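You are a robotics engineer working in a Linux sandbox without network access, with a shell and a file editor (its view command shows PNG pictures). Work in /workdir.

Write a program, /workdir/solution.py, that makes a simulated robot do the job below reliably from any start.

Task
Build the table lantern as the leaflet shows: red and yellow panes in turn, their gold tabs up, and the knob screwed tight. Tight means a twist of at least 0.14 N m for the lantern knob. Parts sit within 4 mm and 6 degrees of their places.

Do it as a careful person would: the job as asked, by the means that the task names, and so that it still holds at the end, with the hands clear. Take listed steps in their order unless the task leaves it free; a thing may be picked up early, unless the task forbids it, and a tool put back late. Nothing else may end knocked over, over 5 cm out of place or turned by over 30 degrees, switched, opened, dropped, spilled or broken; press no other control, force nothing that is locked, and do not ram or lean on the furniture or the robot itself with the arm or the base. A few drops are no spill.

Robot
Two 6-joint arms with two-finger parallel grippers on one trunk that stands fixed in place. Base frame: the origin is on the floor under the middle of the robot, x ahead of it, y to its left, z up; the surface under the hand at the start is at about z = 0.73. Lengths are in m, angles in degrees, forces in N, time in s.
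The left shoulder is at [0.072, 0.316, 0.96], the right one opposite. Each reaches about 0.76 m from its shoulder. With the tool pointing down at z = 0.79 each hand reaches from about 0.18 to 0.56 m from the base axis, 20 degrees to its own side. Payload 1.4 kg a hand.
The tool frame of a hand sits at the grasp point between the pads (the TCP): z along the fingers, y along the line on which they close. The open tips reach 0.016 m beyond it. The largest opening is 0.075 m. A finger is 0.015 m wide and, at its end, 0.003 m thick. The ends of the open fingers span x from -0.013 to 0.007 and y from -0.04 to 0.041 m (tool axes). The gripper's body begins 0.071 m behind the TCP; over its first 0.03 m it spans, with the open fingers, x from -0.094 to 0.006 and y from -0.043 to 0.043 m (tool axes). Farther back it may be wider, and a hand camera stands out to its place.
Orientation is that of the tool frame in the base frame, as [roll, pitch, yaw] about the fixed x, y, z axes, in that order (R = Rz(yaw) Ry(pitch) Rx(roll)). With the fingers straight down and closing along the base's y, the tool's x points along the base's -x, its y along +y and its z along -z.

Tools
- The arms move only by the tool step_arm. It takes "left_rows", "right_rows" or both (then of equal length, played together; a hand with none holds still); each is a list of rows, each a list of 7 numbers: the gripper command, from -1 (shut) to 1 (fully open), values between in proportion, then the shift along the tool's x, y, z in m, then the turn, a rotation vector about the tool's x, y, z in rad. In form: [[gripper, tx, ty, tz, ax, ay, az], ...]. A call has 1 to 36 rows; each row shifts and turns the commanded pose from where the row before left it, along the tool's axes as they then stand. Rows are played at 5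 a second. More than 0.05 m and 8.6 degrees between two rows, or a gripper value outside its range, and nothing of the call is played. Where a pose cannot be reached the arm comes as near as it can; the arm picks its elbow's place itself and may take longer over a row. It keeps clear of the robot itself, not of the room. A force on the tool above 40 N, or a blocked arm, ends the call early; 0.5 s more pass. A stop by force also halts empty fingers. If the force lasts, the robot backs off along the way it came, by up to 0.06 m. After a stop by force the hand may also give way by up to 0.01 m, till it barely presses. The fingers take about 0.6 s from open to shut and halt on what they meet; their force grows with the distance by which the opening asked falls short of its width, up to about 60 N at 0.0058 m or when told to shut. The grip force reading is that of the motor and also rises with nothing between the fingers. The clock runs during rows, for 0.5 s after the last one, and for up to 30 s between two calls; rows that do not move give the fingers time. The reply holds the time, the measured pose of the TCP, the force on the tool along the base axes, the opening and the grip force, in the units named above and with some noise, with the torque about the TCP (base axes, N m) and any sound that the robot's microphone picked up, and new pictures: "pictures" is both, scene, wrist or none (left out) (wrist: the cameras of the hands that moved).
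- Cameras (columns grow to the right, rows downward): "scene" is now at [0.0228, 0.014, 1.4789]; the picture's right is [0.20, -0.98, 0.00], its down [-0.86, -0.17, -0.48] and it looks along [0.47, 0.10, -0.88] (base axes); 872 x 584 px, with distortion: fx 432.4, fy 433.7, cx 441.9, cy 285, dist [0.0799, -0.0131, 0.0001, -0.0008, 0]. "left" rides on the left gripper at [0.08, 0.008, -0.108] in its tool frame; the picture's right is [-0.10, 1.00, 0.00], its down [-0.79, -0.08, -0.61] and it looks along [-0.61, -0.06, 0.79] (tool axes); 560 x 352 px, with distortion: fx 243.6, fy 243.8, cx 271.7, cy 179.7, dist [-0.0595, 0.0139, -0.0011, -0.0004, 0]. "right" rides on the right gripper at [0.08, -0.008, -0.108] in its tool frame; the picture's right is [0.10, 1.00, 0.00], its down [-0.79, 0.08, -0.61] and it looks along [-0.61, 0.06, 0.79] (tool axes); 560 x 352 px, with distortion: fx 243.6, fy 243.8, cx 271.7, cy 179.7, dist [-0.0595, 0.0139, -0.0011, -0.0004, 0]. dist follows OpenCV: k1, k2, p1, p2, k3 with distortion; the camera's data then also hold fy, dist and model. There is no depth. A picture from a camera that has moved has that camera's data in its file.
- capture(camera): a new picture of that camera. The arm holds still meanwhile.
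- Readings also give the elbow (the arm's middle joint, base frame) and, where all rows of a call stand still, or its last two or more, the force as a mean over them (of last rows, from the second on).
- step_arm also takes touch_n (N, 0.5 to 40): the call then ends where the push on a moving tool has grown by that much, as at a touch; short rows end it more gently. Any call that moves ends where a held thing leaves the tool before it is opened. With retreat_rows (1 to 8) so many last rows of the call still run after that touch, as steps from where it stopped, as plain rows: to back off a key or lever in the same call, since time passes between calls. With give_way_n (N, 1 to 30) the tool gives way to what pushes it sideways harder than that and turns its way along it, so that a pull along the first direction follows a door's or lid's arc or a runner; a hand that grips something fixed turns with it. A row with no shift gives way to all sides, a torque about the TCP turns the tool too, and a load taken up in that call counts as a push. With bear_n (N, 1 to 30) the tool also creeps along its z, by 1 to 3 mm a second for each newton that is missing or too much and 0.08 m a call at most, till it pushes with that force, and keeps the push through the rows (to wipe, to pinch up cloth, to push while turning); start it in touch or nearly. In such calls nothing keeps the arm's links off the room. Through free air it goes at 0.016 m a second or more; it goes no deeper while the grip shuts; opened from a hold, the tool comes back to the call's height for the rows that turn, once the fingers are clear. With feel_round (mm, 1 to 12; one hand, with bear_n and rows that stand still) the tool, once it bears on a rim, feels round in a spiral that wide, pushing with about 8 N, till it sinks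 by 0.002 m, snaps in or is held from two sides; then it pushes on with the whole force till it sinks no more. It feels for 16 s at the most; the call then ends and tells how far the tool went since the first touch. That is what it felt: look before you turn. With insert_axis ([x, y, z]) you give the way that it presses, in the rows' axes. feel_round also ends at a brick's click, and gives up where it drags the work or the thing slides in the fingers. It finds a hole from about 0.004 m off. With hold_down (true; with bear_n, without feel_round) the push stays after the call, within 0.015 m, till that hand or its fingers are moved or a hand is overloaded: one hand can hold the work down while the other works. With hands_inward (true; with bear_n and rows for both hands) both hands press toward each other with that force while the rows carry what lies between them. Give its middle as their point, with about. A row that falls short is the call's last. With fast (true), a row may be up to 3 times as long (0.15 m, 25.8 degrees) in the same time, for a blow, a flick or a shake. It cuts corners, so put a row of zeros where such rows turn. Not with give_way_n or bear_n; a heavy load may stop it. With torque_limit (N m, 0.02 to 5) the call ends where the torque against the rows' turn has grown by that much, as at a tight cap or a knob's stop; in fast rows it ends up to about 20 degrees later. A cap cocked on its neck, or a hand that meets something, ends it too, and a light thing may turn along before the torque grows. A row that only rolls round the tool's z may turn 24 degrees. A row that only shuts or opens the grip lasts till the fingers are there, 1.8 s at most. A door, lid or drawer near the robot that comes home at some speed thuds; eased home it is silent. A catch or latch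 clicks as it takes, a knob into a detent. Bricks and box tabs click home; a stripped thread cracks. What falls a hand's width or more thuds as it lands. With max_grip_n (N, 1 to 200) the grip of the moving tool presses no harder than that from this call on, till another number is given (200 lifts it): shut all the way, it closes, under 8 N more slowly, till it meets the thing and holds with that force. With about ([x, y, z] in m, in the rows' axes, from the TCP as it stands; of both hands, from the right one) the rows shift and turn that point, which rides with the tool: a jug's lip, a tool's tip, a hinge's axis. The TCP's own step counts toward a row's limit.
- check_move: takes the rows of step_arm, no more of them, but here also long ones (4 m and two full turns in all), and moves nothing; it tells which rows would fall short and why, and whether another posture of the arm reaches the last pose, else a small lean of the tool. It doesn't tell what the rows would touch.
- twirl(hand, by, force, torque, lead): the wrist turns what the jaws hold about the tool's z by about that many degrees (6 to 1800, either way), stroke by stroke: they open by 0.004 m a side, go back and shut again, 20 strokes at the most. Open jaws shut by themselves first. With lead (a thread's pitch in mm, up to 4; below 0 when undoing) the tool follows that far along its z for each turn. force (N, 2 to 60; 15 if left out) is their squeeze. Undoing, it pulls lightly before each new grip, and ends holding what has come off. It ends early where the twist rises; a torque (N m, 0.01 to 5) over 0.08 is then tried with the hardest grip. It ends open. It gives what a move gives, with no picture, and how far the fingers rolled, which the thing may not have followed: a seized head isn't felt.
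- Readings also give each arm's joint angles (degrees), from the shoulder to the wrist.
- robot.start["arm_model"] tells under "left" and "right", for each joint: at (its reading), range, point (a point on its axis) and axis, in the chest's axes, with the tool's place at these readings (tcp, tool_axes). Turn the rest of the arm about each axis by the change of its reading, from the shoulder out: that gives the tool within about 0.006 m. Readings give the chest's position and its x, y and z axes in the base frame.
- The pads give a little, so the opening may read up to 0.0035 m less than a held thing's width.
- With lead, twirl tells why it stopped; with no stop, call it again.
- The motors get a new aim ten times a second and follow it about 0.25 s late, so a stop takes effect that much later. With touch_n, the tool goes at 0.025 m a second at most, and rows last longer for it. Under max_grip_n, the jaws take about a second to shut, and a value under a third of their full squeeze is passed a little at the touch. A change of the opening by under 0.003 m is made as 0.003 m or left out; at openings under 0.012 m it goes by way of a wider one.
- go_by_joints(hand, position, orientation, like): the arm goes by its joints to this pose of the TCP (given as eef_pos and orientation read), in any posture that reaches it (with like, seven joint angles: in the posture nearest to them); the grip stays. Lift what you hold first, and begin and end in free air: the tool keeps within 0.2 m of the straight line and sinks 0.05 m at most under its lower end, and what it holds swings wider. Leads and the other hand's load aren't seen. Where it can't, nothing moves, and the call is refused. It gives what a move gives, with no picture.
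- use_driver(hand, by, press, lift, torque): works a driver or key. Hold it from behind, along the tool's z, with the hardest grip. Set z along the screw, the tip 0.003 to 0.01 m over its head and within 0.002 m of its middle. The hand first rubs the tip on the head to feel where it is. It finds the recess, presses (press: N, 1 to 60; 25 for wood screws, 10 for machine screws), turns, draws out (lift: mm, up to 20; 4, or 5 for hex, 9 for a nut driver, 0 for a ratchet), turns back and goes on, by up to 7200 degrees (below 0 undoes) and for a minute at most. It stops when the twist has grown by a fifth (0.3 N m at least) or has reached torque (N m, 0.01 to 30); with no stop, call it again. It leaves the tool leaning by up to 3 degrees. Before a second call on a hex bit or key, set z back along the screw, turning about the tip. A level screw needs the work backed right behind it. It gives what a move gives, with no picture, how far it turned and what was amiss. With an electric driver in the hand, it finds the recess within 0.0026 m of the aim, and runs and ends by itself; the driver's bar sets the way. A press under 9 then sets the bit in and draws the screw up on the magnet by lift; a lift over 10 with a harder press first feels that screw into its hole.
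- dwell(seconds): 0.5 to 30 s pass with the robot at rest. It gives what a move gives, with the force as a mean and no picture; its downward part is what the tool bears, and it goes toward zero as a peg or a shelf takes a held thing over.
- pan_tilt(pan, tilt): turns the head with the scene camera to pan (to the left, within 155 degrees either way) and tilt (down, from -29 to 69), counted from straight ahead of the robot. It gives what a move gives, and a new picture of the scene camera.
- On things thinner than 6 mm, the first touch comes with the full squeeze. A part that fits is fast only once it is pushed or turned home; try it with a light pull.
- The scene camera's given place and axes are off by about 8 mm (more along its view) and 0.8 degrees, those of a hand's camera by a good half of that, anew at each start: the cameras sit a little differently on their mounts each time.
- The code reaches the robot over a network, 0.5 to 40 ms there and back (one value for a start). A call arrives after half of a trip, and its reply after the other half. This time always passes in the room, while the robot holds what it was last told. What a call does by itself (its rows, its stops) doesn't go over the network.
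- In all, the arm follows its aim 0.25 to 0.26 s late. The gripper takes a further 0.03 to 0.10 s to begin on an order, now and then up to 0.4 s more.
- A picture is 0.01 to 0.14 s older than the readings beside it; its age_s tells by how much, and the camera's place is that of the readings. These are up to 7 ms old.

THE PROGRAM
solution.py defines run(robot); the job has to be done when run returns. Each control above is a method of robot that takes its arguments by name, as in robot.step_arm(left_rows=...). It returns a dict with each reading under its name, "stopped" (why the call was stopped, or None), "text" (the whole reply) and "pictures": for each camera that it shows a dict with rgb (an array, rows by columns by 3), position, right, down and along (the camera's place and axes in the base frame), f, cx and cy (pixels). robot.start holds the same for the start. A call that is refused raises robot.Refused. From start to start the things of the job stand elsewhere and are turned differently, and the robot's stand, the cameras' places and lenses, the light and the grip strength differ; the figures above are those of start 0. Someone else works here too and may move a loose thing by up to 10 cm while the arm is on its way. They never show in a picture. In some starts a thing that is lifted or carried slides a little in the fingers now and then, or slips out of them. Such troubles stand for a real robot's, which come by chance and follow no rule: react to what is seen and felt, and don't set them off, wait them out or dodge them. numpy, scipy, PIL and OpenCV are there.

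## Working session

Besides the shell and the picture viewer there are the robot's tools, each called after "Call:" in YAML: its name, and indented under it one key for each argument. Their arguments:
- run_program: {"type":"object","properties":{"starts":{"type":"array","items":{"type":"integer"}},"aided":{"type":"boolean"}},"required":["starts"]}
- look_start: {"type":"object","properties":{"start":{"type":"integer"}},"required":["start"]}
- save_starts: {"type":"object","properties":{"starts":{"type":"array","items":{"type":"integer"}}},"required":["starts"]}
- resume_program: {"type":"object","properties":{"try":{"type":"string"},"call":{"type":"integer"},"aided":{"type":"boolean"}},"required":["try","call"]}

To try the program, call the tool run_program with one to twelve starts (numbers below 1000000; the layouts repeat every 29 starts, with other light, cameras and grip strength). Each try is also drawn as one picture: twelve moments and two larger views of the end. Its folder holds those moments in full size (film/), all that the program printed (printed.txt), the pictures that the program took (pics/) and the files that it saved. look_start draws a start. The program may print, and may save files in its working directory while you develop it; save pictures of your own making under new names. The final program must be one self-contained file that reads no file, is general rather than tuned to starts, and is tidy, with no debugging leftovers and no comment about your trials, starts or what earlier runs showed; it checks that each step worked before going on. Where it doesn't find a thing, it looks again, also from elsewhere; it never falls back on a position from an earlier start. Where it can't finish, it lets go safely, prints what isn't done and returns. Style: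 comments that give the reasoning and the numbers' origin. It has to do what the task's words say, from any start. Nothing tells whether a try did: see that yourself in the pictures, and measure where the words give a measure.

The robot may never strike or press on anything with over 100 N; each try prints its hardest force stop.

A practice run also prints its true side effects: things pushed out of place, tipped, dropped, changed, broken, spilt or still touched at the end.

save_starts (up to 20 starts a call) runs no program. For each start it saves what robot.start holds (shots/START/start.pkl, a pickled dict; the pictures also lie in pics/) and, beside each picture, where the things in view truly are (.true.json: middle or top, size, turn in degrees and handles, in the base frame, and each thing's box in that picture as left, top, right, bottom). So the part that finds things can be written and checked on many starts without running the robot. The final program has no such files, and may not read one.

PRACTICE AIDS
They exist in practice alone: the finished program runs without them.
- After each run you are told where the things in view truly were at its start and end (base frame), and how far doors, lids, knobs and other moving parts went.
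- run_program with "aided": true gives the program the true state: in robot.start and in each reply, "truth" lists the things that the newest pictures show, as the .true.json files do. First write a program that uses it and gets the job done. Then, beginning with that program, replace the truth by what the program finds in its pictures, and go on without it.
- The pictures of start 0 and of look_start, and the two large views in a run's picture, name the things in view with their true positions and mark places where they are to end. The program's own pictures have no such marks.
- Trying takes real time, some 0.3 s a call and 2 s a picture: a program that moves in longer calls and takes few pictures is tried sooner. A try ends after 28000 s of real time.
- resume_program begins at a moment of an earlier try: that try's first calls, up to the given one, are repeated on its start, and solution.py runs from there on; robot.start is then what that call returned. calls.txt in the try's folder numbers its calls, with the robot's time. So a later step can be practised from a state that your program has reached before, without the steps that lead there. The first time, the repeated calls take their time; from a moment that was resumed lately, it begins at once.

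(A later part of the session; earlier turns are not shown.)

```bash
cd /workdir; cat src/h_eyes*
```

```text
# ---------------------------------------------------------------- looking

class Trouble(Exception):
    """A step did not go as planned; the caller looks again and retries or gives up."""

    def __init__(self, message, suspect=None):
        super().__init__(message)
        self.suspect = suspect      # a thing that, seen from near, was not where it was thought to be


class Part(Thing):
    """A thing on the table. It counts as lost until a picture has shown it."""

    def __init__(self, belief, name):
        self.kind = KINDS[name]
        super().__init__(belief, name, self.kind.shape)
        self.lost, self.fitted = True, 0        # fitted: the number of its seat on the lantern, from 1
        self.play = FIXED       # how loosely it lies or sits
        self.haunts = []        # (parent, pose) of seats and places where it may turn up when it is lost
        self.mirages = []       # places where the head took it to be, and a hand did not find it
        self.tries = []         # (arm, hold) with which it was to be taken
        self.tints = []

    def astray(self):
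        """Whether it is lost, or sits on something that is."""
        return self.lost or isinstance(self.parent, Part) and self.parent.astray()

    def root(self):
        """What carries it on the table, or itself."""
        return self.parent.root() if isinstance(self.parent, Part) else self

    def middle(self):
        return apply(self.world(), self.shape.corners.mean(axis=0))

    def rests(self):
        """Its ways to lie on the table, turned in steps of some 6 mm at its ends, nearest to how it lay."""
        poses = []
        for rest in self.kind.rests:
            upright = tilt_of(rest) < 1 * DEG
            period = self.kind.period * DEG if upright else 2 * np.pi
            radius = np.linalg.norm(apply(rest, self.shape.corners)[:, :2], axis=1).max()
            count = int(period * np.clip(radius, 0.025, 0.14) / (8 * MM)) + 1
            poses += [pose(turn=(upright * yaw_of(self.world()) + period * ((k + 0.5) / count - 0.5)) * Z) @ rest
                      for k in range(count)]
        return poses

    def adrift(self, T, shift, turn):
        """Covariance of its pose T when it may be shifted (mm) and turned (degrees) flat on the table."""
        spins_unseen = self.kind.period == 0 and tilt_of(T) < 45 * DEG
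        return doubt([shift, shift, 0.15], [0.05, 0.05, 0 if spins_unseen else turn], inv(T) @ flat(T))

    def lay(self, T, shift, turn):
        """Notes that it lies on the table at T, give or take so many mm and degrees."""
        self.play = self.adrift(T, 1, 1)
        self.put(None, T, self.adrift(T, shift, turn), self.adrift(T, 4, 10 if self.name == 'knob' else 3))

    def lose(self):
        """Notes that its place is unknown; the last one is kept, to begin the search there."""
        if not self.lost and not isinstance(self.parent, Arm):
            self.haunts = self.haunts + [(self.parent, self.T)]
        self.put(None, self.world(), FIXED)
        self.lost = True

    def seat(self, parent, T):
        """Notes that it sits in a seat of the parent. A part that hangs on a rim shows as a slip."""
        shift, turn = ([1, .5, .3], [1.3, .3, .5]) if parent.name == 'rack' else self.kind.joint.play
        self.play = doubt(shift, turn)
        self.put(parent, T, self.play, doubt([2, 2, 5], [2.5, 2.5, 2 * (self.kind.period > 0)]))


class Eyes:
    """What stands where, as the three cameras tell it."""

    TRUNK, GROUND = trunk_shape(), ground_shape()
    HEAD_DOUBT = doubt([5, 5, 12], 0.7)
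    ENOUGH = 50             # pixels of outline; less could be matched by chance

    def __init__(self, robot):
        self.robot = robot
        self.belief = Belief()
        self.arms = self.left, self.right = [Arm(self.belief, robot.start, side) for side in ('left', 'right')]
        self.head = Thing(self.belief, 'scene', T=View(robot.start['pictures']['scene']).read, cover=self.HEAD_DOUBT)
        self.table = pose([0.55, 0, TABLE])     # the middle of its top
        # The large things come first: once found, they explain the pixels in which small ones might be fancied.
        names = ['foot', 'roof', 'crown', 'rack', 'stand', 'leaflet'] + 6 * ['pane'] + 6 * ['post'] + ['candle', 'knob']
        self.things = [Part(self.belief, name) for name in names]
        self.foot, self.roof, self.crown, self.rack, self.stand, self.leaflet = self.things[:6]
        self.panes, self.posts = self.things[6:12], self.things[12:18]
        self.candle, self.knob = self.things[18:]
        for parts, holder, seats in [(self.panes, self.rack, BAYS), (self.posts, self.stand, COLLARS)]:
            for part, seat in zip(parts, seats):
                part.seat(holder, seat)
                part.slip, part.haunts = FIXED, [(holder, each) for each in seats]

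    def other(self, arm):
        return self.arms[arm is self.left]

    def trunk(self):
        """The trunk's pose: it is off its nominal place by as much as the arms' bases are."""
        return pose(np.mean([arm.base.T[:3, 3] - arm.linkage.base for arm in self.arms], axis=0))

    def held(self, arm):
        return next((thing for thing in self.things if thing.parent is arm), None)

    def known(self):
        """The things whose places are known."""
        return [thing for thing in self.things if not thing.astray()]

    def family(self, thing):
        """A thing and all that sits on it."""
        return [thing] + [each for child in self.things if child.parent is thing for each in self.family(child)]

    @staticmethod
    def skins(things):
        """Points all over these things, in the room."""
        return np.vstack([np.zeros((1, 3))] + [apply(thing.world(), thing.shape.skin) for thing in things])

    def hiders(self, camera, skip):
        """All that may stand between a camera and the things in `skip`, in the camera's frame."""
        back = inv(camera.world())
        hiders = [(thing.shape, back @ thing.world(), 0) for thing in self.known() if thing not in skip]
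        for arm in self.arms:
            own = camera.parent is arm
            hiders += [(shape, back @ T, 0.7 * MM if own else 4 * MM) for shape, T in arm.bodies()[:1 if own else None]]
        return hiders + [(self.TRUNK, back, 3 * MM)]

    def forecast(self, camera, thing):
        """A thing's pose in a camera's frame, and how that pose depends on the filter's errors."""
        T = thing.world()
        return inv(camera.world()) @ T, adjoint(inv(T)) @ (thing.jacobian() - camera.jacobian())

    @staticmethod
    def joined(things):
        """The things as one shape, in the frame of the first."""
        return Group([(thing.shape, inv(things[0].world()) @ thing.world()) for thing in things])

    def match(self, view, camera, things, share, noise=FIXED, guess=FIXED):
        """Fits things as one in a picture, and learns from it if that share of their outline shows.

        noise is added to the fit's own. guess is added to the doubt of a pose that was itself read off the picture.
        """
        T, jacobian = self.forecast(camera, things[0])
        fit = Fit(view, self.joined(things), T, jacobian @ self.belief.cover @ jacobian.T, self.hiders(camera, things))
        if fit.length >= self.ENOUGH and fit.share >= share:
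            step, own_noise = fit.reading()
            self.belief.loosen(things[0].block, guess)
            self.belief.learn(jacobian, step, own_noise + noise)
        return fit

    def locate(self, views, thing):
        """Matches a thing in (camera, picture) pairs. True: found; False: not there; None: the pictures do not tell."""
        def attempt():
            fits = [self.match(view, camera, [thing], thing.kind.share) for camera, view in views]
            fits = [fit for fit in fits if fit.length >= self.ENOUGH]
            matched = sum(fit.share * fit.length for fit in fits)
            return matched / sum(fit.length for fit in fits) if fits else np.nan, matched

        before = self.belief.save()
        share, matched = attempt()
        if share < 0.8 and thing.slip.any():
            # It may have slipped. A looser fit always gains a little, so it must gain clearly, and not by hiding.
            after = self.belief.save()
            self.belief.restore(before)
            self.belief.loosen(thing.block, thing.slip)
            looser, more = attempt()
            if looser > max(share + 0.07, thing.kind.share + 0.03) and more > 1.05 * matched:
                share = looser
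            else:
                self.belief.restore(after)
        if share >= thing.kind.share:
            for camera, view in views if thing in self.panes else []:
                self.see_colour(view, camera, thing)
            return True
        return False if share < thing.kind.share - 0.12 else None

    def see_colour(self, view, camera, pane):
        """Notes green over red in a pane's ground colour, where neither its frame nor a neighbour blurs into it."""
        T = inv(camera.world()) @ pane.world()
        if 4.3 * MM * abs(unit(T[:3, 3]) @ T[:3, 1]) * view.focal[0] / np.linalg.norm(T[:3, 3]) > 0.6:
            hiders = [(shape, place, margin + 2 * MM) for shape, place, margin in self.hiders(camera, [pane])]
            points, _ = visible_edges(view, self.GROUND, T, hiders)
            red, green, _ = view.smooth[view.index(view.project(apply(T, points)))].T
            pane.tints = pane.tints + list(green / (red + 0.01))

    def picture(self, camera):
        view = View(self.robot.capture(camera=camera.name)['pictures'][camera.name])
        arm = camera.parent
        if arm:
            arm.moved([arm.linkage.joints(view.read @ inv(arm.mount))])
            self.orient(view, camera)
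        return view

    def orient(self, view, camera):
        """A hand camera that may be far off is first set right by all things at once, which cannot be mistaken."""
        things = [thing for thing in self.known() if thing.parent not in self.arms]
        if things and (camera.jacobian() @ self.belief.cover @ camera.jacobian().T)[3:, 3:].trace() > (1.2 * DEG) ** 2:
            self.match(view, camera, things, 0.3, doubt(2.5, 0.5))

    def look(self, cameras, things):
        """Takes pictures and locates the things in them, in this order."""
        views = [(camera, self.picture(camera)) for camera in cameras]
        return {thing: self.locate(views, thing) if thing in self.known() else None for thing in things}

    def see_fingers(self, arm, view):
        """The fingers' outline in the hand's picture tells where the camera sits on its mount."""
        jacobian = np.zeros((6, Belief.SIZE))
        jacobian[:, arm.camera.block] = -adjoint(arm.camera.T)
        fit = Fit(view, jaw_shape(round(arm.gap / MM)), inv(arm.camera.T), jacobian @ self.belief.cover @ jacobian.T, [])
        if fit.share > 0.45:
            self.belief.learn(jacobian, *fit.reading())

    # ------------------------------------------------------------ finding things anew

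    def find_table(self):
        """Turns the head to the table and returns its picture. The window's rails look like the far edge, so several distances are tried."""
        view = View(self.robot.pan_tilt(pan=0, tilt=58)['pictures']['scene'])
        self.head.put(None, view.read, self.HEAD_DOUBT)
        fits = [Fit(view, table_shape(), inv(view.read) @ pose([x, 0, TABLE]), doubt([20, 80, 12], [0.7, 0.7, 2]), self.hiders(self.head, []))
                for x in np.arange(0.42, 0.7, 0.05)]
        best = max(fits, key=lambda fit: fit.share)
        if best.share < 0.4:
            raise Trouble('the table does not show')
        self.table = flat(view.read @ best.pose())
        return view

    def grid(self, step, margin):
        """Places on the table, at least `margin` from its edges."""
        x, y = (np.arange(margin - size / 2, size / 2 - margin, step) for size in TABLE_SIZE)
        return apply(self.table, np.stack(np.broadcast_arrays(x[:, None], y, 0), axis=-1).reshape(-1, 3))

    def vacant(self, thing, parent, T):
        """Whether a seat is to be had: its place is known, and no like part sits in it."""
        others = [each for each in self.things if each.parent is parent and each.kind is thing.kind and each is not thing]
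        return not parent.astray() and all(np.linalg.norm((each.T - T)[:3, 3]) > 10 * MM for each in others)

    def find(self, view, camera, thing):
        """Seeks a thing, with all that sits on it, in its haunts and all over the table."""
        family, before, options = self.family(thing), self.belief.save(), []
        shape, radius = self.joined(family), np.linalg.norm(np.ptp(thing.shape.corners[:, :2], axis=0)) / 2
        search = Search(view, camera.world(), self.table, self.grid(7 * MM, 0), self.hiders(camera, family))
        others = self.skins([each for each in self.known() if each not in family])
        poses = search.poses(shape, thing.rests())
        if not thing.lost:
            # It may be as it was or, if it lies on its side, end for end.
            poses += [thing.T] + [pose(thing.middle(), np.pi * Z) @ pose(-thing.middle()) @ thing.T] * int(tilt_of(thing.T) > 45 * DEG)
        haunts = [(parent, T) for parent, T in thing.haunts if not parent or self.vacant(thing, parent, T)]
        for parent, T in haunts + [(None, T) for T in poses]:
            if parent:
                thing.seat(parent, T)
                self.belief.loosen(thing.block, thing.slip)
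            else:
                thing.lay(T, 5, 10 if thing is self.knob else 4)
            fit = self.match(view, camera, family, thing.kind.share, guess=FIXED if parent else thing.adrift(T, 60, 30))
            filled = 1 if parent else search.fills(apply(fit.pose(), shape.skin))
            apart = parent or thing.shape.distance(apply(inv(thing.world()), others)).min() > -5 * MM
            if camera is self.head and any(np.linalg.norm(thing.middle() - place) < radius for place in thing.mirages):
                apart = False
            # The shorter an outline, the more of it may be matched by chance.
            if fit.length >= self.ENOUGH and fit.share >= thing.kind.share + 1.3 / np.sqrt(fit.length) and filled > 0.65 and apart:
                options.append((fit.share * filled ** 2 * fit.length ** 0.3, self.belief.save()))
            self.belief.restore(before)
        if options:
            self.belief.restore(max(options, key=lambda option: option[0])[1])
            thing.mirages = thing.mirages if camera is self.head else []
        return bool(options)

    def survey(self, view, camera):
        """Seeks the lost things in a picture and checks the loose ones; returns those that miss from their places on the table."""
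        missing = []
        for thing in self.things:
            if thing.lost:
                self.find(view, camera, thing)
            elif not (thing.fitted or thing.parent in self.arms or thing.astray()):
                if self.locate([(camera, view)], thing) is False and not thing.parent:
                    missing.append(thing)
        return missing
```

```bash
cd /workdir; cat src/i_moves*
```

```text
# ---------------------------------------------------------------- moving

class Moves(Eyes):
    """Brings the hands to true poses, through friction and sag, and clear of all that is known."""

    # Folded over its own base, an arm hides nothing from the head and keeps off the furniture beside it.
    PARK = np.array([45, -40, 115, 80, 0, 0]) * DEG

    def note(self, arm, reply, path=()):
        """Takes in the readings after a move along a path of joint angles."""
        for each in self.arms:
            q = each.linkage.joints(read_pose(reply, each.side))
            each.moved([*path[:-1], q] if each is arm else [q])
            each.gap, each.twist = reply[each.side + '_finger_gap'], reply[each.side + '_wrist_torque'][2]
        thing = self.held(arm)
        if thing and abs(arm.gap - arm.span) > 3.2 * MM:
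            thing.lose()
            arm.weight = 0.0
            raise Trouble('the %s slipped out of the fingers' % thing.name)

    def play(self, arm, aims, path=(), **options):
        """Commands joint angles, one set to a row; a step that is too long for a row is split."""
        rows = []
        for T in arm.linkage.tool(np.array(aims)):
            way = step_between(arm.command, T)
            for left in range(int(max(np.linalg.norm(way[:3]) / 0.048, np.linalg.norm(way[3:]) / (8.4 * DEG))) + 1, 0, -1):
                step = (step_between(arm.command, T) / left).round(4)       # as the robot reads it, lest the sums drift apart
                rows.append([float(arm.grip), *step.tolist()])
                arm.command = nudge(arm.command, step)
        for first in range(0, len(rows), 36):
            reply = self.robot.step_arm(**{arm.side + '_rows': rows[first:first + 36]}, **options)
            if reply['stopped'] or 'out of reach' in reply['text']:
                self.note(arm, reply)
                raise Trouble(reply['stopped'] or 'the %s arm fell short' % arm.side)
        self.note(arm, reply, path)

    def follow(self, arm, path):
        """Leads the joints along a list of readings, each by as much as friction and load hold it back.

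        A joint that is to stay is aimed at the middle of its friction, where it does not creep.
        Returns how far each joint fell short, and how far it last ran one way.
        """
        anchor, aims, run = arm.q, [], np.zeros(6)
        for q in path:
            step = np.where(np.abs(q - anchor) > 0.07 * DEG, q - anchor, 0)
            run = np.where(step * run < 0, 0, run) + step
            anchor = anchor + step
            lead = np.where(run > 0, arm.lead[1], np.where(run < 0, arm.lead[0], arm.lead.mean(axis=0)))
            lead = lead * (1 - np.array([.5, 0, .4, .6, .4, .4]) * np.exp(-np.abs(run) / (0.25 * DEG)))     # tiny moves meet less of it
            aims.append(np.clip(anchor + lead * arm.friction(q) + arm.weight * arm.sag(q), Linkage.LOW, Linkage.HIGH))
        self.play(arm, aims + aims[-1:], path)
        return anchor - arm.q, run

    @staticmethod
    def adapt(arm, short, run):
        """Learns from how far the joints fell short after a move through free air."""
        for way, moved in enumerate([run < -1 * DEG, run > 1 * DEG]):
            arm.lead[way] += 0.2 * np.clip(short, -0.4 * DEG, 0.4 * DEG) * moved

    def trace(self, arm, poses):
        """Moves the tool through true poses, of which the first is about the present one."""
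        path = arm.joints_for(poses)
        if arm.linkage.room(path[1:]).min() < -1 * DEG:
            raise Trouble('out of reach of the %s arm' % arm.side)
        travel = np.where(np.abs(path[-1] - arm.q) > 0.1 * DEG, np.sign(path[-1] - path[-2]), arm.travel)
        return self.follow(arm, list(arm.joints_for(poses[1:], travel)))

    def line(self, arm, T, pace=10 * MM, free=True):
        """Moves the tool straight to a true pose, by `pace` a row; not free: it may bear on something."""
        start = arm.world()
        way = gap_between(start, T)
        count = int(max(np.linalg.norm(way[:3]) / pace, np.linalg.norm(way[3:]) / (3 * DEG))) + 1
        outcome = self.trace(arm, np.array([pose(start[:3, 3] + share * way[:3], rot(share * way[3:]) @ start[:3, :3])
                                            for share in np.arange(count + 1) / count]))
        if free:
            self.adapt(arm, *outcome)

    def settle(self, arm, T, points, tolerance, slack=Z):
        """Corrects until points that ride on the tool stand where pose T would put them, less exactly along `slack`.

        A joint that is moved comes to rest some 0.15 degrees off at random, so each correction
        uses only those joints that gain more than they spoil.
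        """
        weights, damping, extra = np.eye(3) - 0.7 * np.outer(slack, slack), 0.06 ** 2 * len(points), np.zeros(6)
        for attempt in range(12):
            now = apply(arm.world(), points)
            miss = ((apply(T, points) - now) @ weights).ravel()
            if np.abs(miss).max() < tolerance * (1 + 0.08 * attempt):
                return
            _, pivots, axes = arm.linkage.frames(arm.q)
            levers = (np.cross(axes[:, None], now - pivots[:, None]) @ weights).reshape(6, -1).T
            options = []
            for used in list(itertools.product([0, 1], repeat=6))[1:]:
                A = levers * used
                step = np.linalg.solve(A.T @ A + damping * np.eye(6), A.T @ miss)
                options.append((np.sum((miss - A @ step) ** 2) + np.sum((0.1 * DEG * A) ** 2) + damping * step @ step, step))
            step = min(options, key=lambda option: option[0])[1]
            sense = np.sign(step)
            step = step + arm.bent(arm.q) - arm.bent(arm.q, np.where(sense, sense, arm.travel))
            step += sense * 0.07 * DEG * (np.abs(step) < 0.07 * DEG)
            before, extra = arm.q, extra * (extra * sense > 0)
            self.follow(arm, [before + step + extra])
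            # A joint that stuck is asked for more the next time.
            extra = np.where(np.abs(arm.q - before) < 0.3 * np.abs(step), extra + 0.15 * DEG * sense, 0)

    def relax(self, arm):
        """Takes the strain off the joints where they stand."""
        self.follow(arm, [arm.q])

    def open_jaws(self, arm, opening):
        grip = 2 * opening / JAW_SPAN - 1
        if grip != arm.grip:
            arm.grip = grip
            self.play(arm, [arm.linkage.joints(arm.command)] * 2)

    def shut_jaws(self, arm, squeeze):
        arm.grip = -1.0
        self.play(arm, [arm.linkage.joints(arm.command)] * 3, max_grip_n=squeeze)

    def sync(self, arm):
        """Makes the robot's commanded pose the present one, which rows then count from."""
        T = arm.linkage.tool(arm.q)
        place, angles = T[:3, 3].round(4), Rotation.from_matrix(T[:3, :3]).as_euler('xyz', degrees=True).round(1)
        reply = self.robot.go_by_joints(hand=arm.side, position=place.tolist(), orientation=angles.tolist())
        arm.command = euler_pose(place, angles)
        self.note(arm, reply)

    # ------------------------------------------------------------ finding a way

    def fixtures(self, skip=None):
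        """Points on the robot's trunk and on all things at rest."""
        return np.vstack([apply(self.trunk(), self.TRUNK.skin), self.skins([thing for thing in self.known() if thing.parent not in self.arms and thing is not skip])])

    def obstacles(self, arm):
        """Points on all that this arm must not touch."""
        other = self.other(arm)
        return np.vstack([self.fixtures(), self.skins([thing for thing in self.things if thing.parent is other])]
                         + [apply(T, shape.skin) for shape, T in other.bodies()])

    def clearance(self, arm, q, points, gap=None, laden=True):
        """Distance of the arm and its load from the points, the table and the furniture beside it, up to 60 mm."""
        bodies, thing, least = arm.bodies(q, gap), self.held(arm), 60 * MM
        if q[2] > 120 * DEG:
            # Folded so far, the hand nears its own upper arm. That distance is exact, and the robot stops at 5 mm.
            upper, at = bodies[2]
            own = min(upper.distance(apply(inv(at) @ T, shape.skin[::3])).min() for shape, T in bodies[:2]) - 8 * MM
            least = least if own > 0 else own
        if thing and laden:
            load = bodies[0][1] @ thing.T
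            least = min(least, *(shape.distance(apply(inv(T) @ load, thing.shape.skin)).min() for shape, T in bodies[2:4]))
            bodies.append((thing.shape, load))
        for shape, T in bodies:
            corners = apply(T, shape.corners)
            low, high = corners.min(axis=0), corners.max(axis=0)
            beside = TABLE_SIZE[1] / 2 + 0.1 - np.abs(corners[:, 1] - self.table[1, 3]).max()
            least = min(least, low[2] - TABLE, beside)
            near = points[((points > low - least) & (points < high + least)).all(axis=1)]
            if len(near):
                least = min(least, shape.distance(apply(inv(T), near)).min())
        return least

    @staticmethod
    def between(arm, a, b):
        """Readings from a to b, at most 25 mm and 5 degrees apart at the tool."""
        T = arm.linkage.tool(np.linspace(a, b, 21))
        turns = Rotation.from_matrix(T[1:, :3, :3] @ T[:-1, :3, :3].transpose(0, 2, 1)).magnitude()
        count = 20 * max(np.linalg.norm(np.diff(T[:, :3, 3], axis=0), axis=1).max() / (25 * MM), turns.max() / (5 * DEG))
        return list(np.linspace(a, b, int(count) + 2)[1:])

    def route(self, arm, goal):
        """Readings that lead to the goal clear of everything: straight in the joints, or by raised poses."""
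        points, ends = self.obstacles(arm), [arm.q, goal]
        margins = [(self.clearance(arm, q, points) - 2 * MM, arm.world(q)[:3, 3]) for q in ends]

        def free(a, b):
            # On the move the tool is up to 15 mm off its way; near the ends the way may be as tight as they are.
            for q in self.between(arm, a, b):
                here = arm.world(q)[:3, 3]
                needed = min(22 * MM, *(margin + 0.1 * np.linalg.norm(here - place) for margin, place in margins))
                if self.clearance(arm, q, points) < needed:
                    return False
            return True

        # Chains of stops grow from both ends in turn, upward at first and ever more at random, until two meet.
        random, trees = np.random.default_rng(0), [[[q]] for q in ends]
        for attempt in range(300):
            side = attempt % 2
            chain = trees[side][-1]
            for other in sorted(trees[1 - side], key=len)[:4]:
                if free(chain[-1], other[-1]):
                    stops = (other + chain[::-1]) if side else (chain + other[::-1])
                    return [q for a, b in zip(stops, stops[1:]) for q in self.between(arm, a, b) + [b]]
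            tree, wild = trees[1 - side], min(1, attempt / 12)
            for _ in range(30):
                chain = tree[random.integers(len(tree))]
                T = arm.world(chain[-1])
                T = pose(T[:3, 3] + random.uniform(0.02, 0.1) * Z + wild * (random.normal(0, 0.04, 3) - 0.02 * X),
                         rot(wild * random.normal(0, 0.15, 3)) @ T[:3, :3])
                q = arm.joints_for(T)
                if arm.linkage.room(q) > 2 * DEG and T[2, 3] < 1.25 and free(chain[-1], q):
                    tree.append(chain + [q])
                    break
        raise Trouble('no free way for the %s arm' % arm.side)

    def travel(self, arm, T):
        q = arm.joints_for(T)
        if arm.linkage.room(q) < -1 * DEG:
            raise Trouble('out of reach of the %s arm' % arm.side)
        self.adapt(arm, *self.follow(arm, self.route(arm, q)))

    def back_off(self, arm):
        """Lifts the hand straight up, as far as it can, until it and its load are clear of the parts."""
        points = self.fixtures()
        for _ in range(7):
            T = raised(arm.world(), 30 * MM)
            gains = self.clearance(arm, arm.q, points) < 12 * MM and T[2, 3] < 1.08
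            if gains and arm.linkage.room(arm.joints_for(T)) > 0:
                self.line(arm, T, 5 * MM, free=False)

    def park(self, arm):
        """Folds the arm away, though less far if its load needs the room."""
        points = self.obstacles(arm)
        options = [self.PARK * [np.sign(arm.linkage.base[1]), 1, 1, 1, 1, 1] + ahead * DEG * np.array([0, 1, -.7, -.3, 0, 0]) for ahead in (0, 15, 30, 45)]
        q = max(options, key=lambda q: min(self.clearance(arm, q, points), 30 * MM))
        if np.abs(arm.q - q).max() > 3 * DEG:
            self.follow(arm, self.route(arm, q))

    # ------------------------------------------------------------ posting a hand's camera

    def watch(self, arm, target, dip, across=None, busy=(), wanted=()):
        """Posts an idle arm where its camera sees a place from about `dip` above; False if it cannot.

        across: a heading that the line of sight should cross; busy: (shape, pose) pairs to keep clear of;
        wanted: points that should not be hidden.
        """
        tools = [arm.world()]
        for facing, slope, distance in itertools.product(AROUND, (-25, -15, -5, 5, 15), np.arange(0.23, 0.5, 0.05)):
            down = dip + slope * DEG
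            sight = np.cos(down) * heading(facing * DEG) - np.sin(down) * Z
            # The camera sees past the fingers best some 18 degrees off the tool's axis.
            tools.append(grasp(target - distance * sight, facing * DEG, 72 * DEG - down) @ pose(-arm.mount[:3, 3]))
        tools = np.array(tools)
        q, cameras = arm.joints_for(tools), tools @ arm.mount
        sights = target - cameras[:, :3, 3]
        # Near is sharp; the elbow should stay over the robot's own platform; staying put saves a move.
        merits = -2 * np.abs(np.linalg.norm(sights, axis=1) - 0.27) - 0.7 * np.abs(np.arcsin(-unit(sights)[:, 2]) - dip)
        merits -= 0.3 * np.maximum(np.sign(arm.linkage.base[1]) * q[:, 0], 0) + 0.3 * np.maximum(-q[:, 1], 0)
        if across is not None:
            merits += np.abs(np.sin(np.arctan2(sights[:, 1], sights[:, 0]) - across))
        x, y, z = apply(inv(cameras[0]), target)
        merits[0] += 0.12 if abs(x) < 0.35 * z and -0.55 * z < y < -0.1 * z and z < 0.5 else -np.inf
        merits[arm.linkage.room(q) < 3 * DEG] = -np.inf
        points, work = self.obstacles(arm), np.vstack([np.zeros((1, 3))] + [apply(T, shape.skin) for shape, T in busy])
        screens = Group([(thing.shape, thing.world()) for thing in self.known() if thing.parent not in self.arms] + [(self.TRUNK, self.trunk())])
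        best, best_merit = None, -np.inf
        for each in np.argsort(-merits):
            if merits[each] <= best_merit:
                break
            # What stands within a hand's breadth of the target belongs to the view.
            blocked, *hidden = screens.hides(np.array([target - 0.13 * unit(sights[each]), *wanted]), cameras[each, :3, 3], 3 * MM)
            merit = merits[each] - 0.6 * sum(hidden) / max(len(hidden), 1)
            if not blocked and merit > best_merit:
                # The other arm gets a wider berth than things at rest; an arm that stays put is surer of its place.
                room = min(self.clearance(arm, q[each], points, JAW_SPAN) + 15 * MM, self.clearance(arm, q[each], work, JAW_SPAN))
                if room > (40 if each else 33) * MM:
                    best, best_merit = each, merit
        if best is None:
            return False
        if best:
            self.travel(arm, tools[best])
        self.open_jaws(arm, JAW_SPAN)
        return True

    def peer(self, target, dip=55 * DEG, across=None):
        """Looks down on a place with the nearest idle hand that can, and checks all that shows."""
        for arm in sorted(self.arms, key=lambda arm: np.linalg.norm(arm.linkage.base - target)):
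            if not self.held(arm) and self.watch(arm, target, dip, across):
                view = self.picture(arm.camera)
                self.survey(view, arm.camera)
                return view, arm.camera
        return None
```

```bash
cd /workdir; cat src/c_parts* src/e_parts_how*
```

```text
# ---------------------------------------------------------------- the parts
# Sizes are in mm, measured in calibrated pictures. Each part's frame has z up from its bottom;
# the hexagons have a corner on x.

TABLE, JAW_SPAN = 0.73, 0.075
TABLE_SIZE = np.array([0.7, 1.19])
SOCKETS = [pose(85 * MM * heading(k * 60 * DEG)) for k in range(6)]
# A slot's y points outward, as a pane's does, and its x along the side.
SLOTS = [pose(73.6 * MM * heading((k * 60 + 30) * DEG), (k - 1) * 60 * DEG * Z) for k in range(6)]
COLLARS = [pose(np.array([55 * i, 27 * j, 20]) * MM) for i in (-1, 0, 1) for j in (-1, 1)]
BAYS = [pose(np.array([0, 50 * i - 125, 14]) * MM) for i in range(6)]
FLOOR, CROWN, PANE = np.array([26, 155, 153]) * MM      # the foot's floor and the crown's seat over the table; a pane's height


def mm(*values):
    return np.array(values, float) * MM


def add_rails(shape, profile, edges):
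    """The pair of rails on each side of a hexagon, from (distance to the slot's middle, z) pairs."""
    for at in SLOTS:
        for side in (-1, 1):
            shape.solid(mm(*[(x, side * y, z) for y, z in profile for x in (-35, 35)]), at)
            for y, z in edges:
                shape.line(mm(-31, side * y, z), mm(31, side * y, z), at)


def foot_shape():
    shape = Shape()
    shape.prism(polygon(112 * MM), 2.3 * MM, 11.8 * MM)
    shape.prism(polygon(106.1 * MM), 16.5 * MM, 26.2 * MM)
    for radius, top, at in [(24.7, 38, EYE)] + [(11.1, 40, at) for at in SOCKETS]:
        shape.lathe(mm((radius, 26.2), (radius, top)), at)
        shape.circle(radius * MM, top * MM, at)
    add_rails(shape, [(3, 26.2), (3, 35.3), (5.8, 37.3), (8.3, 37.3), (8.3, 26.2)], [(5.8, 37.3), (8.3, 37.3), (8.3, 26.2)])
    return shape


def crown_shape():
    shape = Shape()
    for at in SOCKETS:
        shape.lathe(mm((11.1, 0), (11.1, 11.7)), at)
        for radius, z in mm((11.1, 0), (11.1, 11.7), (5.1, 11.7)):
            shape.circle(radius, z, at)
    add_rails(shape, [(3.2, 0), (3.2, 9.7), (5, 11.7), (11, 11.7), (11, 0)], [(3.2, 0), (5, 11.7), (11, 11.7), (11, 0)])
    return shape


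def candle_shape():
    shape = Shape()
    shape.lathe(mm((17.7, 0), (18.8, 2), (18.8, 68), (17.7, 70)))
    shape.circle(18.3 * MM, 0.7 * MM)
    shape.circle(18.3 * MM, 69.5 * MM)
    shape.lathe(mm((2, 74), (5, 81), (1, 94)))
    return shape


def post_shape():
    shape = Shape()
    for radius, low, high in [(4.5, 1, 13), (7.5, 13, 22), (7.5, 42, 99), (7.5, 119, 128), (4.5, 128, 140)]:
        shape.lathe(mm((radius, low), (radius, high)))
    for radius, z in mm((3.8, 0), (7.5, 13), (7.5, 128), (3.8, 141)):
        shape.circle(radius, z)
    shape.prism(polygon(6.5 * MM, 8), 13 * MM, 128 * MM, edges=False)
    return shape


def stand_shape():
    shape = Shape()
    shape.prism(rectangle(150 * MM, 95 * MM), 0, 17 * MM)
    for at in COLLARS:
        shape.lathe(mm((10.7, -3), (10.7, 14)), at)
        shape.circle(10.7 * MM, 14 * MM, at)
    return shape


def pane_shape():
    shape = Shape()
    shape.prism(rectangle(59.6 * MM, 5 * MM), 0, PANE)
    for y in (-2.5, 2.5):
        shape.loop(mm((-26.3, y, 14.5), (26.3, y, 14.5), (26.3, y, 124.5), (-26.3, y, 124.5)), face=np.sign(y) * Y)
        for z in (144.3, 150.7):
            shape.line(mm(-16, y, z), mm(16, y, z), face=np.sign(y) * Y)
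    return shape


def ground_shape():
    """The rim of a pane's picture, where only the ground colour shows."""
    shape = Shape()
    shape.prism(rectangle(59.6 * MM, 5 * MM), 0, PANE, edges=False)
    for y in (-2.5, 2.5):
        shape.loop(mm((-22, y, 20), (22, y, 20), (22, y, 119), (-22, y, 119)), face=np.sign(y) * Y)
    return shape


def rack_shape():
    shape = Shape()
    shape.prism(rectangle(84 * MM, 284 * MM), 0, 12.4 * MM)
    for at in BAYS:
        for y in (-5, 5):
            shape.prism(rectangle(73 * MM, 4 * MM), 0, 23 * MM, at @ pose(mm(0, y, 0)))
    return shape


def roof_shape(whole=True):
    """Not whole: only the boss and its stud count in a picture."""
    shape = Shape()
    for radius, low, high in mm((70.3, 0, 8.2), (79, 8.2, 23.3), (108, 23.3, 27.1)):
        shape.prism(polygon(radius), low, high, edges=whole)
    ridge = mm((107.2, 27.2), (73.6, 34.1), (44.4, 45.7), (17.7, 64.3))
    for (r0, z0), (r1, z1) in zip(ridge, ridge[1:]):
        shape.solid(np.vstack([np.c_[polygon(r), np.full(6, z - MM)] for r, z in ((r0, z0), (r1, z1))]))
        for corner in spins(6) if whole else []:
            rod = corner @ pose([r0, 0, z0], np.arctan2(r1 - r0, z1 - z0) * Y)
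            shape.lathe([(1.8 * MM, 0), (1.8 * MM, np.hypot(r1 - r0, z1 - z0))], rod, solid=False)
    shape.lathe(mm((14.7, 64.5), (14.7, 86.5)))
    shape.circle(14.7 * MM, 64.5 * MM)
    shape.circle(14.7 * MM, 86.5 * MM)
    shape.lathe(mm((2.7, 86.5), (2.7, 97), (1.7, 99)))
    return shape


def knob_shape():
    shape = Shape()
    shape.lathe(mm((14, 0), (14, 16), (5.7, 21.4)))
    shape.lathe(mm((5.7, 21.4), (8.3, 27.2), (2.6, 36.5)))
    for radius, z in mm((14, 0), (14, 16), (2.6, 36.5)):
        shape.circle(radius, z)
    return shape


def leaflet_shape():
    """An A3 board that leans back, with the edges of its title and of the hexagon printed on it."""
    shape, board = Shape(), pose(turn=31 * DEG * Y)
    shape.loop(mm((0, 212, 0), (0, -212, 0), (0, -212, 301), (0, 212, 301)), board)
    shape.loop(np.c_[np.zeros(6), polygon(55 * MM) + mm(-142, 63)], board)
    for z in (277, 294):
        shape.line(mm(0, 198, z), mm(0, -34, z), board)
    for y, z in itertools.product(np.arange(-159, 160, 106), (50, 150, 251)):
        shape.prism(rectangle(6 * MM, 106 * MM), -50 * MM, 50 * MM, board @ pose(mm(3.5, y, z)), edges=False)
    return shape


def table_shape():
    """The far edge and the two sides; the near edge may lie under the robot's platform."""
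    shape, corners = Shape(), np.c_[rectangle(*TABLE_SIZE), np.zeros(4)]
    for a, b in ((1, 0), (0, 3), (3, 2)):
        shape.line(corners[a], corners[b])
    return shape


@lru_cache(maxsize=None)
def jaw_shape(gap):
    """Fingers and gripper body in the tool's frame, at an opening in mm."""
    shape = Shape()
    for side in (-1, 1):
        def corners(*points):
            return mm(*[(x, side * (gap / 2 + y), z) for x, y, z in points])

        # Cross-sections: z, the far edge's x, the pad's y, the back's y. The near face is at x = 6.
        sections = [(15, -7, -0.6, 2.9), (-12.3, -31, 0.9, 7.3), (-50, -66, 3, 23.1), (-66, -80, 4, 27)]
        for pair in zip(sections, sections[1:]):
            shape.solid(corners(*[(x, y, z) for z, far, pad, back in pair for x in (6, far) for y in (pad, back)]))
        lines = [((6, 2.85, 12.8), (6, 7.3, -12.3)), ((6, 7.3, -12.3), (6, 23.1, -50))]
        if gap > 30:
            lines += [((-6.8, -0.58, 12.8), (-47, 2.1, -30)), ((6, -0.58, 12.8), (6, 3, -50))]
        for line in lines:
            shape.line(*corners(*line))
    shape.solid(mm(*[(x, y, z) for x in (-94, 7) for y in (-52, 52) for z in (-65, -100)]))
    return shape


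def wrist_shape():
    """The gripper's motor and the hand camera on its stalk, in the tool's frame."""
    shape = Shape()
    shape.prism(polygon(40 * MM, 8), -200 * MM, -100 * MM, pose(mm(-44, 0, 0)), edges=False)
    shape.prism(rectangle(34 * MM, 48 * MM), -28 * MM, 3 * MM, pose(mm(80, 0, -108), -37.6 * DEG * Y), edges=False)
    shape.solid(mm(*[(x, y, z) for x in (-10, 85) for y in (-15, 15) for z in (-115, -145)]))
    return shape


def link_shape(length, near, far):
    """A link along z; it stands out by `near` on the inside of the arm's bend and by `far` outside."""
    shape = Shape()
    shape.solid(mm(*[(x, y, z) for x in (near, -far) for y in (-38, 38) for z in (-35, length + 35)]))
    return shape


def trunk_shape():
    """The robot's own platform and the pole of its head, in the room's frame."""
    shape = Shape()
    for y in np.arange(-387, 388, 86):
        shape.prism(rectangle(130 * MM, 86 * MM), 0.77, 0.872, pose(mm(97, y, 0)), edges=False)
    for z in np.arange(0.87, 1.5, 0.1):
        shape.prism(polygon(36 * MM, 8), z, z + 0.1, pose(mm(-55, 0, 0)), edges=False)
    return shape


# ---------------------------------------------------------------- how each part is held and fitted

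PAD = pose(mm(0, 0, 8))     # the middle of the pads' ends, where they touch first
AROUND = range(0, 360, 15)

# holds: tool poses in the part's frame; width and opening of the jaws in m; squeeze in N;
# tilt: the tool's lean from upright, in degrees, that serves best; contact: what the pads lie on.
BALL, ROD, FACES = 1, 2, 3      # the number of the part's freedoms that the pads then set
Grip = namedtuple('Grip', 'holds width opening squeeze tilt contact', defaults=[ROD])

# entry: the part's height over its seat at the first touch; rest: the height at which it is let go;
# points: the places on it that must meet their counterparts, to within `tolerance`;
# play: how loosely it sits, in mm and degrees.
Joint = namedtuple('Joint', 'entry rest points tolerance play')

# period: the turn in degrees after which it looks the same (0: any); rests: how it can lie on the table;
# share: how much of its outline a picture must show; weight in N; rise: the height from which the fingers
# come down on it, clear of its top, and the lift that frees it;
# grips and side_grips: for when it is upright and when it lies on its side.
Kind = namedtuple('Kind', 'shape period rests share weight rise grips side_grips joint',
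                  defaults=(0.5, 0, 0, (), (), None))


def grasps(place, facings, pitches, at=EYE):
    """Tool poses, in a part's frame, that have the pads at a place; angles in degrees."""
    return np.array([at @ grasp(place, f * DEG, p * DEG) @ inv(PAD) for p in pitches for f in facings])


def side_grasps(place, facing=180):
    """Holds on a lying part from above, with the hand either way round, leaning toward the part's top."""
    pitches = np.arange(45, 91, 5)
    return np.vstack([grasps(place, [facing], pitches), grasps(place, [facing + 180], -pitches)])


def rolled(holds, angles):
    """Holds turned either way about a round part's axis."""
    return np.vstack([pose(turn=side * angle * DEG * Z) @ holds for angle in angles for side in (-1, 1)])


def lying(height, middle, up=X):
    """A part on its side, with the axis `up` upward and its middle over the origin."""
    turn = np.array([Z, np.cross(up, Z), up])
    return pose(height * MM * Z, turn) @ pose(-middle * MM * Z)


TIP = np.zeros((1, 3))
KINDS = {
    'foot': Kind(foot_shape(), 60, [EYE], 0.5, 8.0, 40 * MM,
                 [Grip(grasps(mm(0, 0, 37), AROUND, (5, 15, 25, 35)), 49.4 * MM, 62 * MM, 60, 10)]),
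    'roof': Kind(roof_shape(), 60, [EYE], 0.4, 2.5, 50 * MM,
                 [Grip(grasps(mm(0, 0, 79), AROUND, range(5, 61, 5)), 30 * MM, 50 * MM, 60, 25)], (),
                 Joint(14 * MM, 0, np.c_[polygon(70 * MM), np.zeros(6)], 1.2 * MM, ([1, 1, .5], [.3, .3, 1.5]))),
    # The crown is held across the two rails of one side.
    'crown': Kind(crown_shape(), 60, [EYE], 0.5, 0.8, 50 * MM,
                  [Grip(np.vstack([grasps(mm(0, 0, 10.5), (0, 180), range(0, 41, 10), at) for at in SLOTS]),
                        22 * MM, 45 * MM, 60, 20, FACES)], (),
                  Joint(13 * MM, 0, np.array(SOCKETS)[:, :3, 3], 1.2 * MM, ([1, 1, .5], [.3, .3, .5]))),
    'rack': Kind(rack_shape(), 180, [EYE], 0.45),
    'stand': Kind(stand_shape(), 180, [EYE], 0.45),
    'leaflet': Kind(leaflet_shape(), 90, [EYE], 0.4),
    'post': Kind(post_shape(), 0, [lying(7.5, 70.5)], 0.4, 0.3, 70 * MM,
                 [Grip(grasps(mm(0, 0, 92), AROUND, range(15, 46, 5)), 16 * MM, 32 * MM, 60, 25),
                  Grip(grasps(mm(0, 0, 138), AROUND, range(5, 46, 10)), 9.5 * MM, 24 * MM, 60, -10)],
                 [Grip(side_grasps(mm(3.5, 0, 80)), 16 * MM, 36 * MM, 60, 20)],
                 Joint(13.5 * MM, 0, TIP, 0.7 * MM, ([.4, .4, .5], [.5, .5, 0]))),
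    # A pane is held at its tab, by the faces or by the edges, and let go before the fingers meet the crown.
    'pane': Kind(pane_shape(), 360, [lying(2.5, 76.5, Y)], 0.5, 0.3, 40 * MM,
                 [Grip(grasps(mm(0, 0, 147), (0, 180), range(-10, 51, 5)), 5 * MM, 22 * MM, 40, 20, FACES),
                  Grip(grasps(mm(0, 0, 147), (90, 270), range(20, 61, 5)), 60 * MM, 72 * MM, 20, 25)],
                 [Grip(side_grasps(mm(0, 7.5, 140), 270), 60 * MM, 75 * MM, 30, 20)],
                 Joint(141 * MM, 6 * MM, mm((-30, 0, 0), (30, 0, 0)), 0.7 * MM, ([.7, .5, .5], [.3, .3, .5]))),
    'candle': Kind(candle_shape(), 0, [EYE, lying(19, 35)], 0.4, 0.6, 65 * MM,
                   [Grip(grasps(mm(0, 0, 55), AROUND, range(5, 51, 5)), 38 * MM, 55 * MM, 20, 25)],
                   [Grip(side_grasps(mm(0, 0, 50)), 38 * MM, 58 * MM, 30, 20)],
                   Joint(12 * MM, 0, TIP, 0.6 * MM, ([.7, .7, .5], [.3, .3, 0]))),
    # The knob slides 7 mm onto the stud before the thread takes. Where it lies hard by something tall, the hand
    # leans away from that, or takes it by its slim finial.
    'knob': Kind(knob_shape(), 0, [lying(14, 18), EYE], 0.5, 0.3, 40 * MM,
                 [Grip(grasps(mm(0, 0, 11.5), AROUND, range(20, 46, 5)), 28 * MM, 50 * MM, 30, 35)],
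                 [Grip(side_grasps(mm(0, 0, 11)), 28 * MM, 50 * MM, 30, 20),
                  Grip(rolled(side_grasps(mm(3.5, 0, 11)), (13, 25)), 28 * MM, 38 * MM, 30, 0),
                  Grip(rolled(side_grasps(mm(3, 0, 27.5)), (25, 30, 35)), 17 * MM, 26 * MM, 30, -30, BALL)],
                 Joint(7 * MM, 0, TIP, 0.4 * MM, ([.5, .5, 1], [1, 1, 0]))),
}


def flat(T):
    """The upright pose on the table below T, with the same heading."""
    return pose([*T[:2, 3], TABLE], yaw_of(T) * Z)
```

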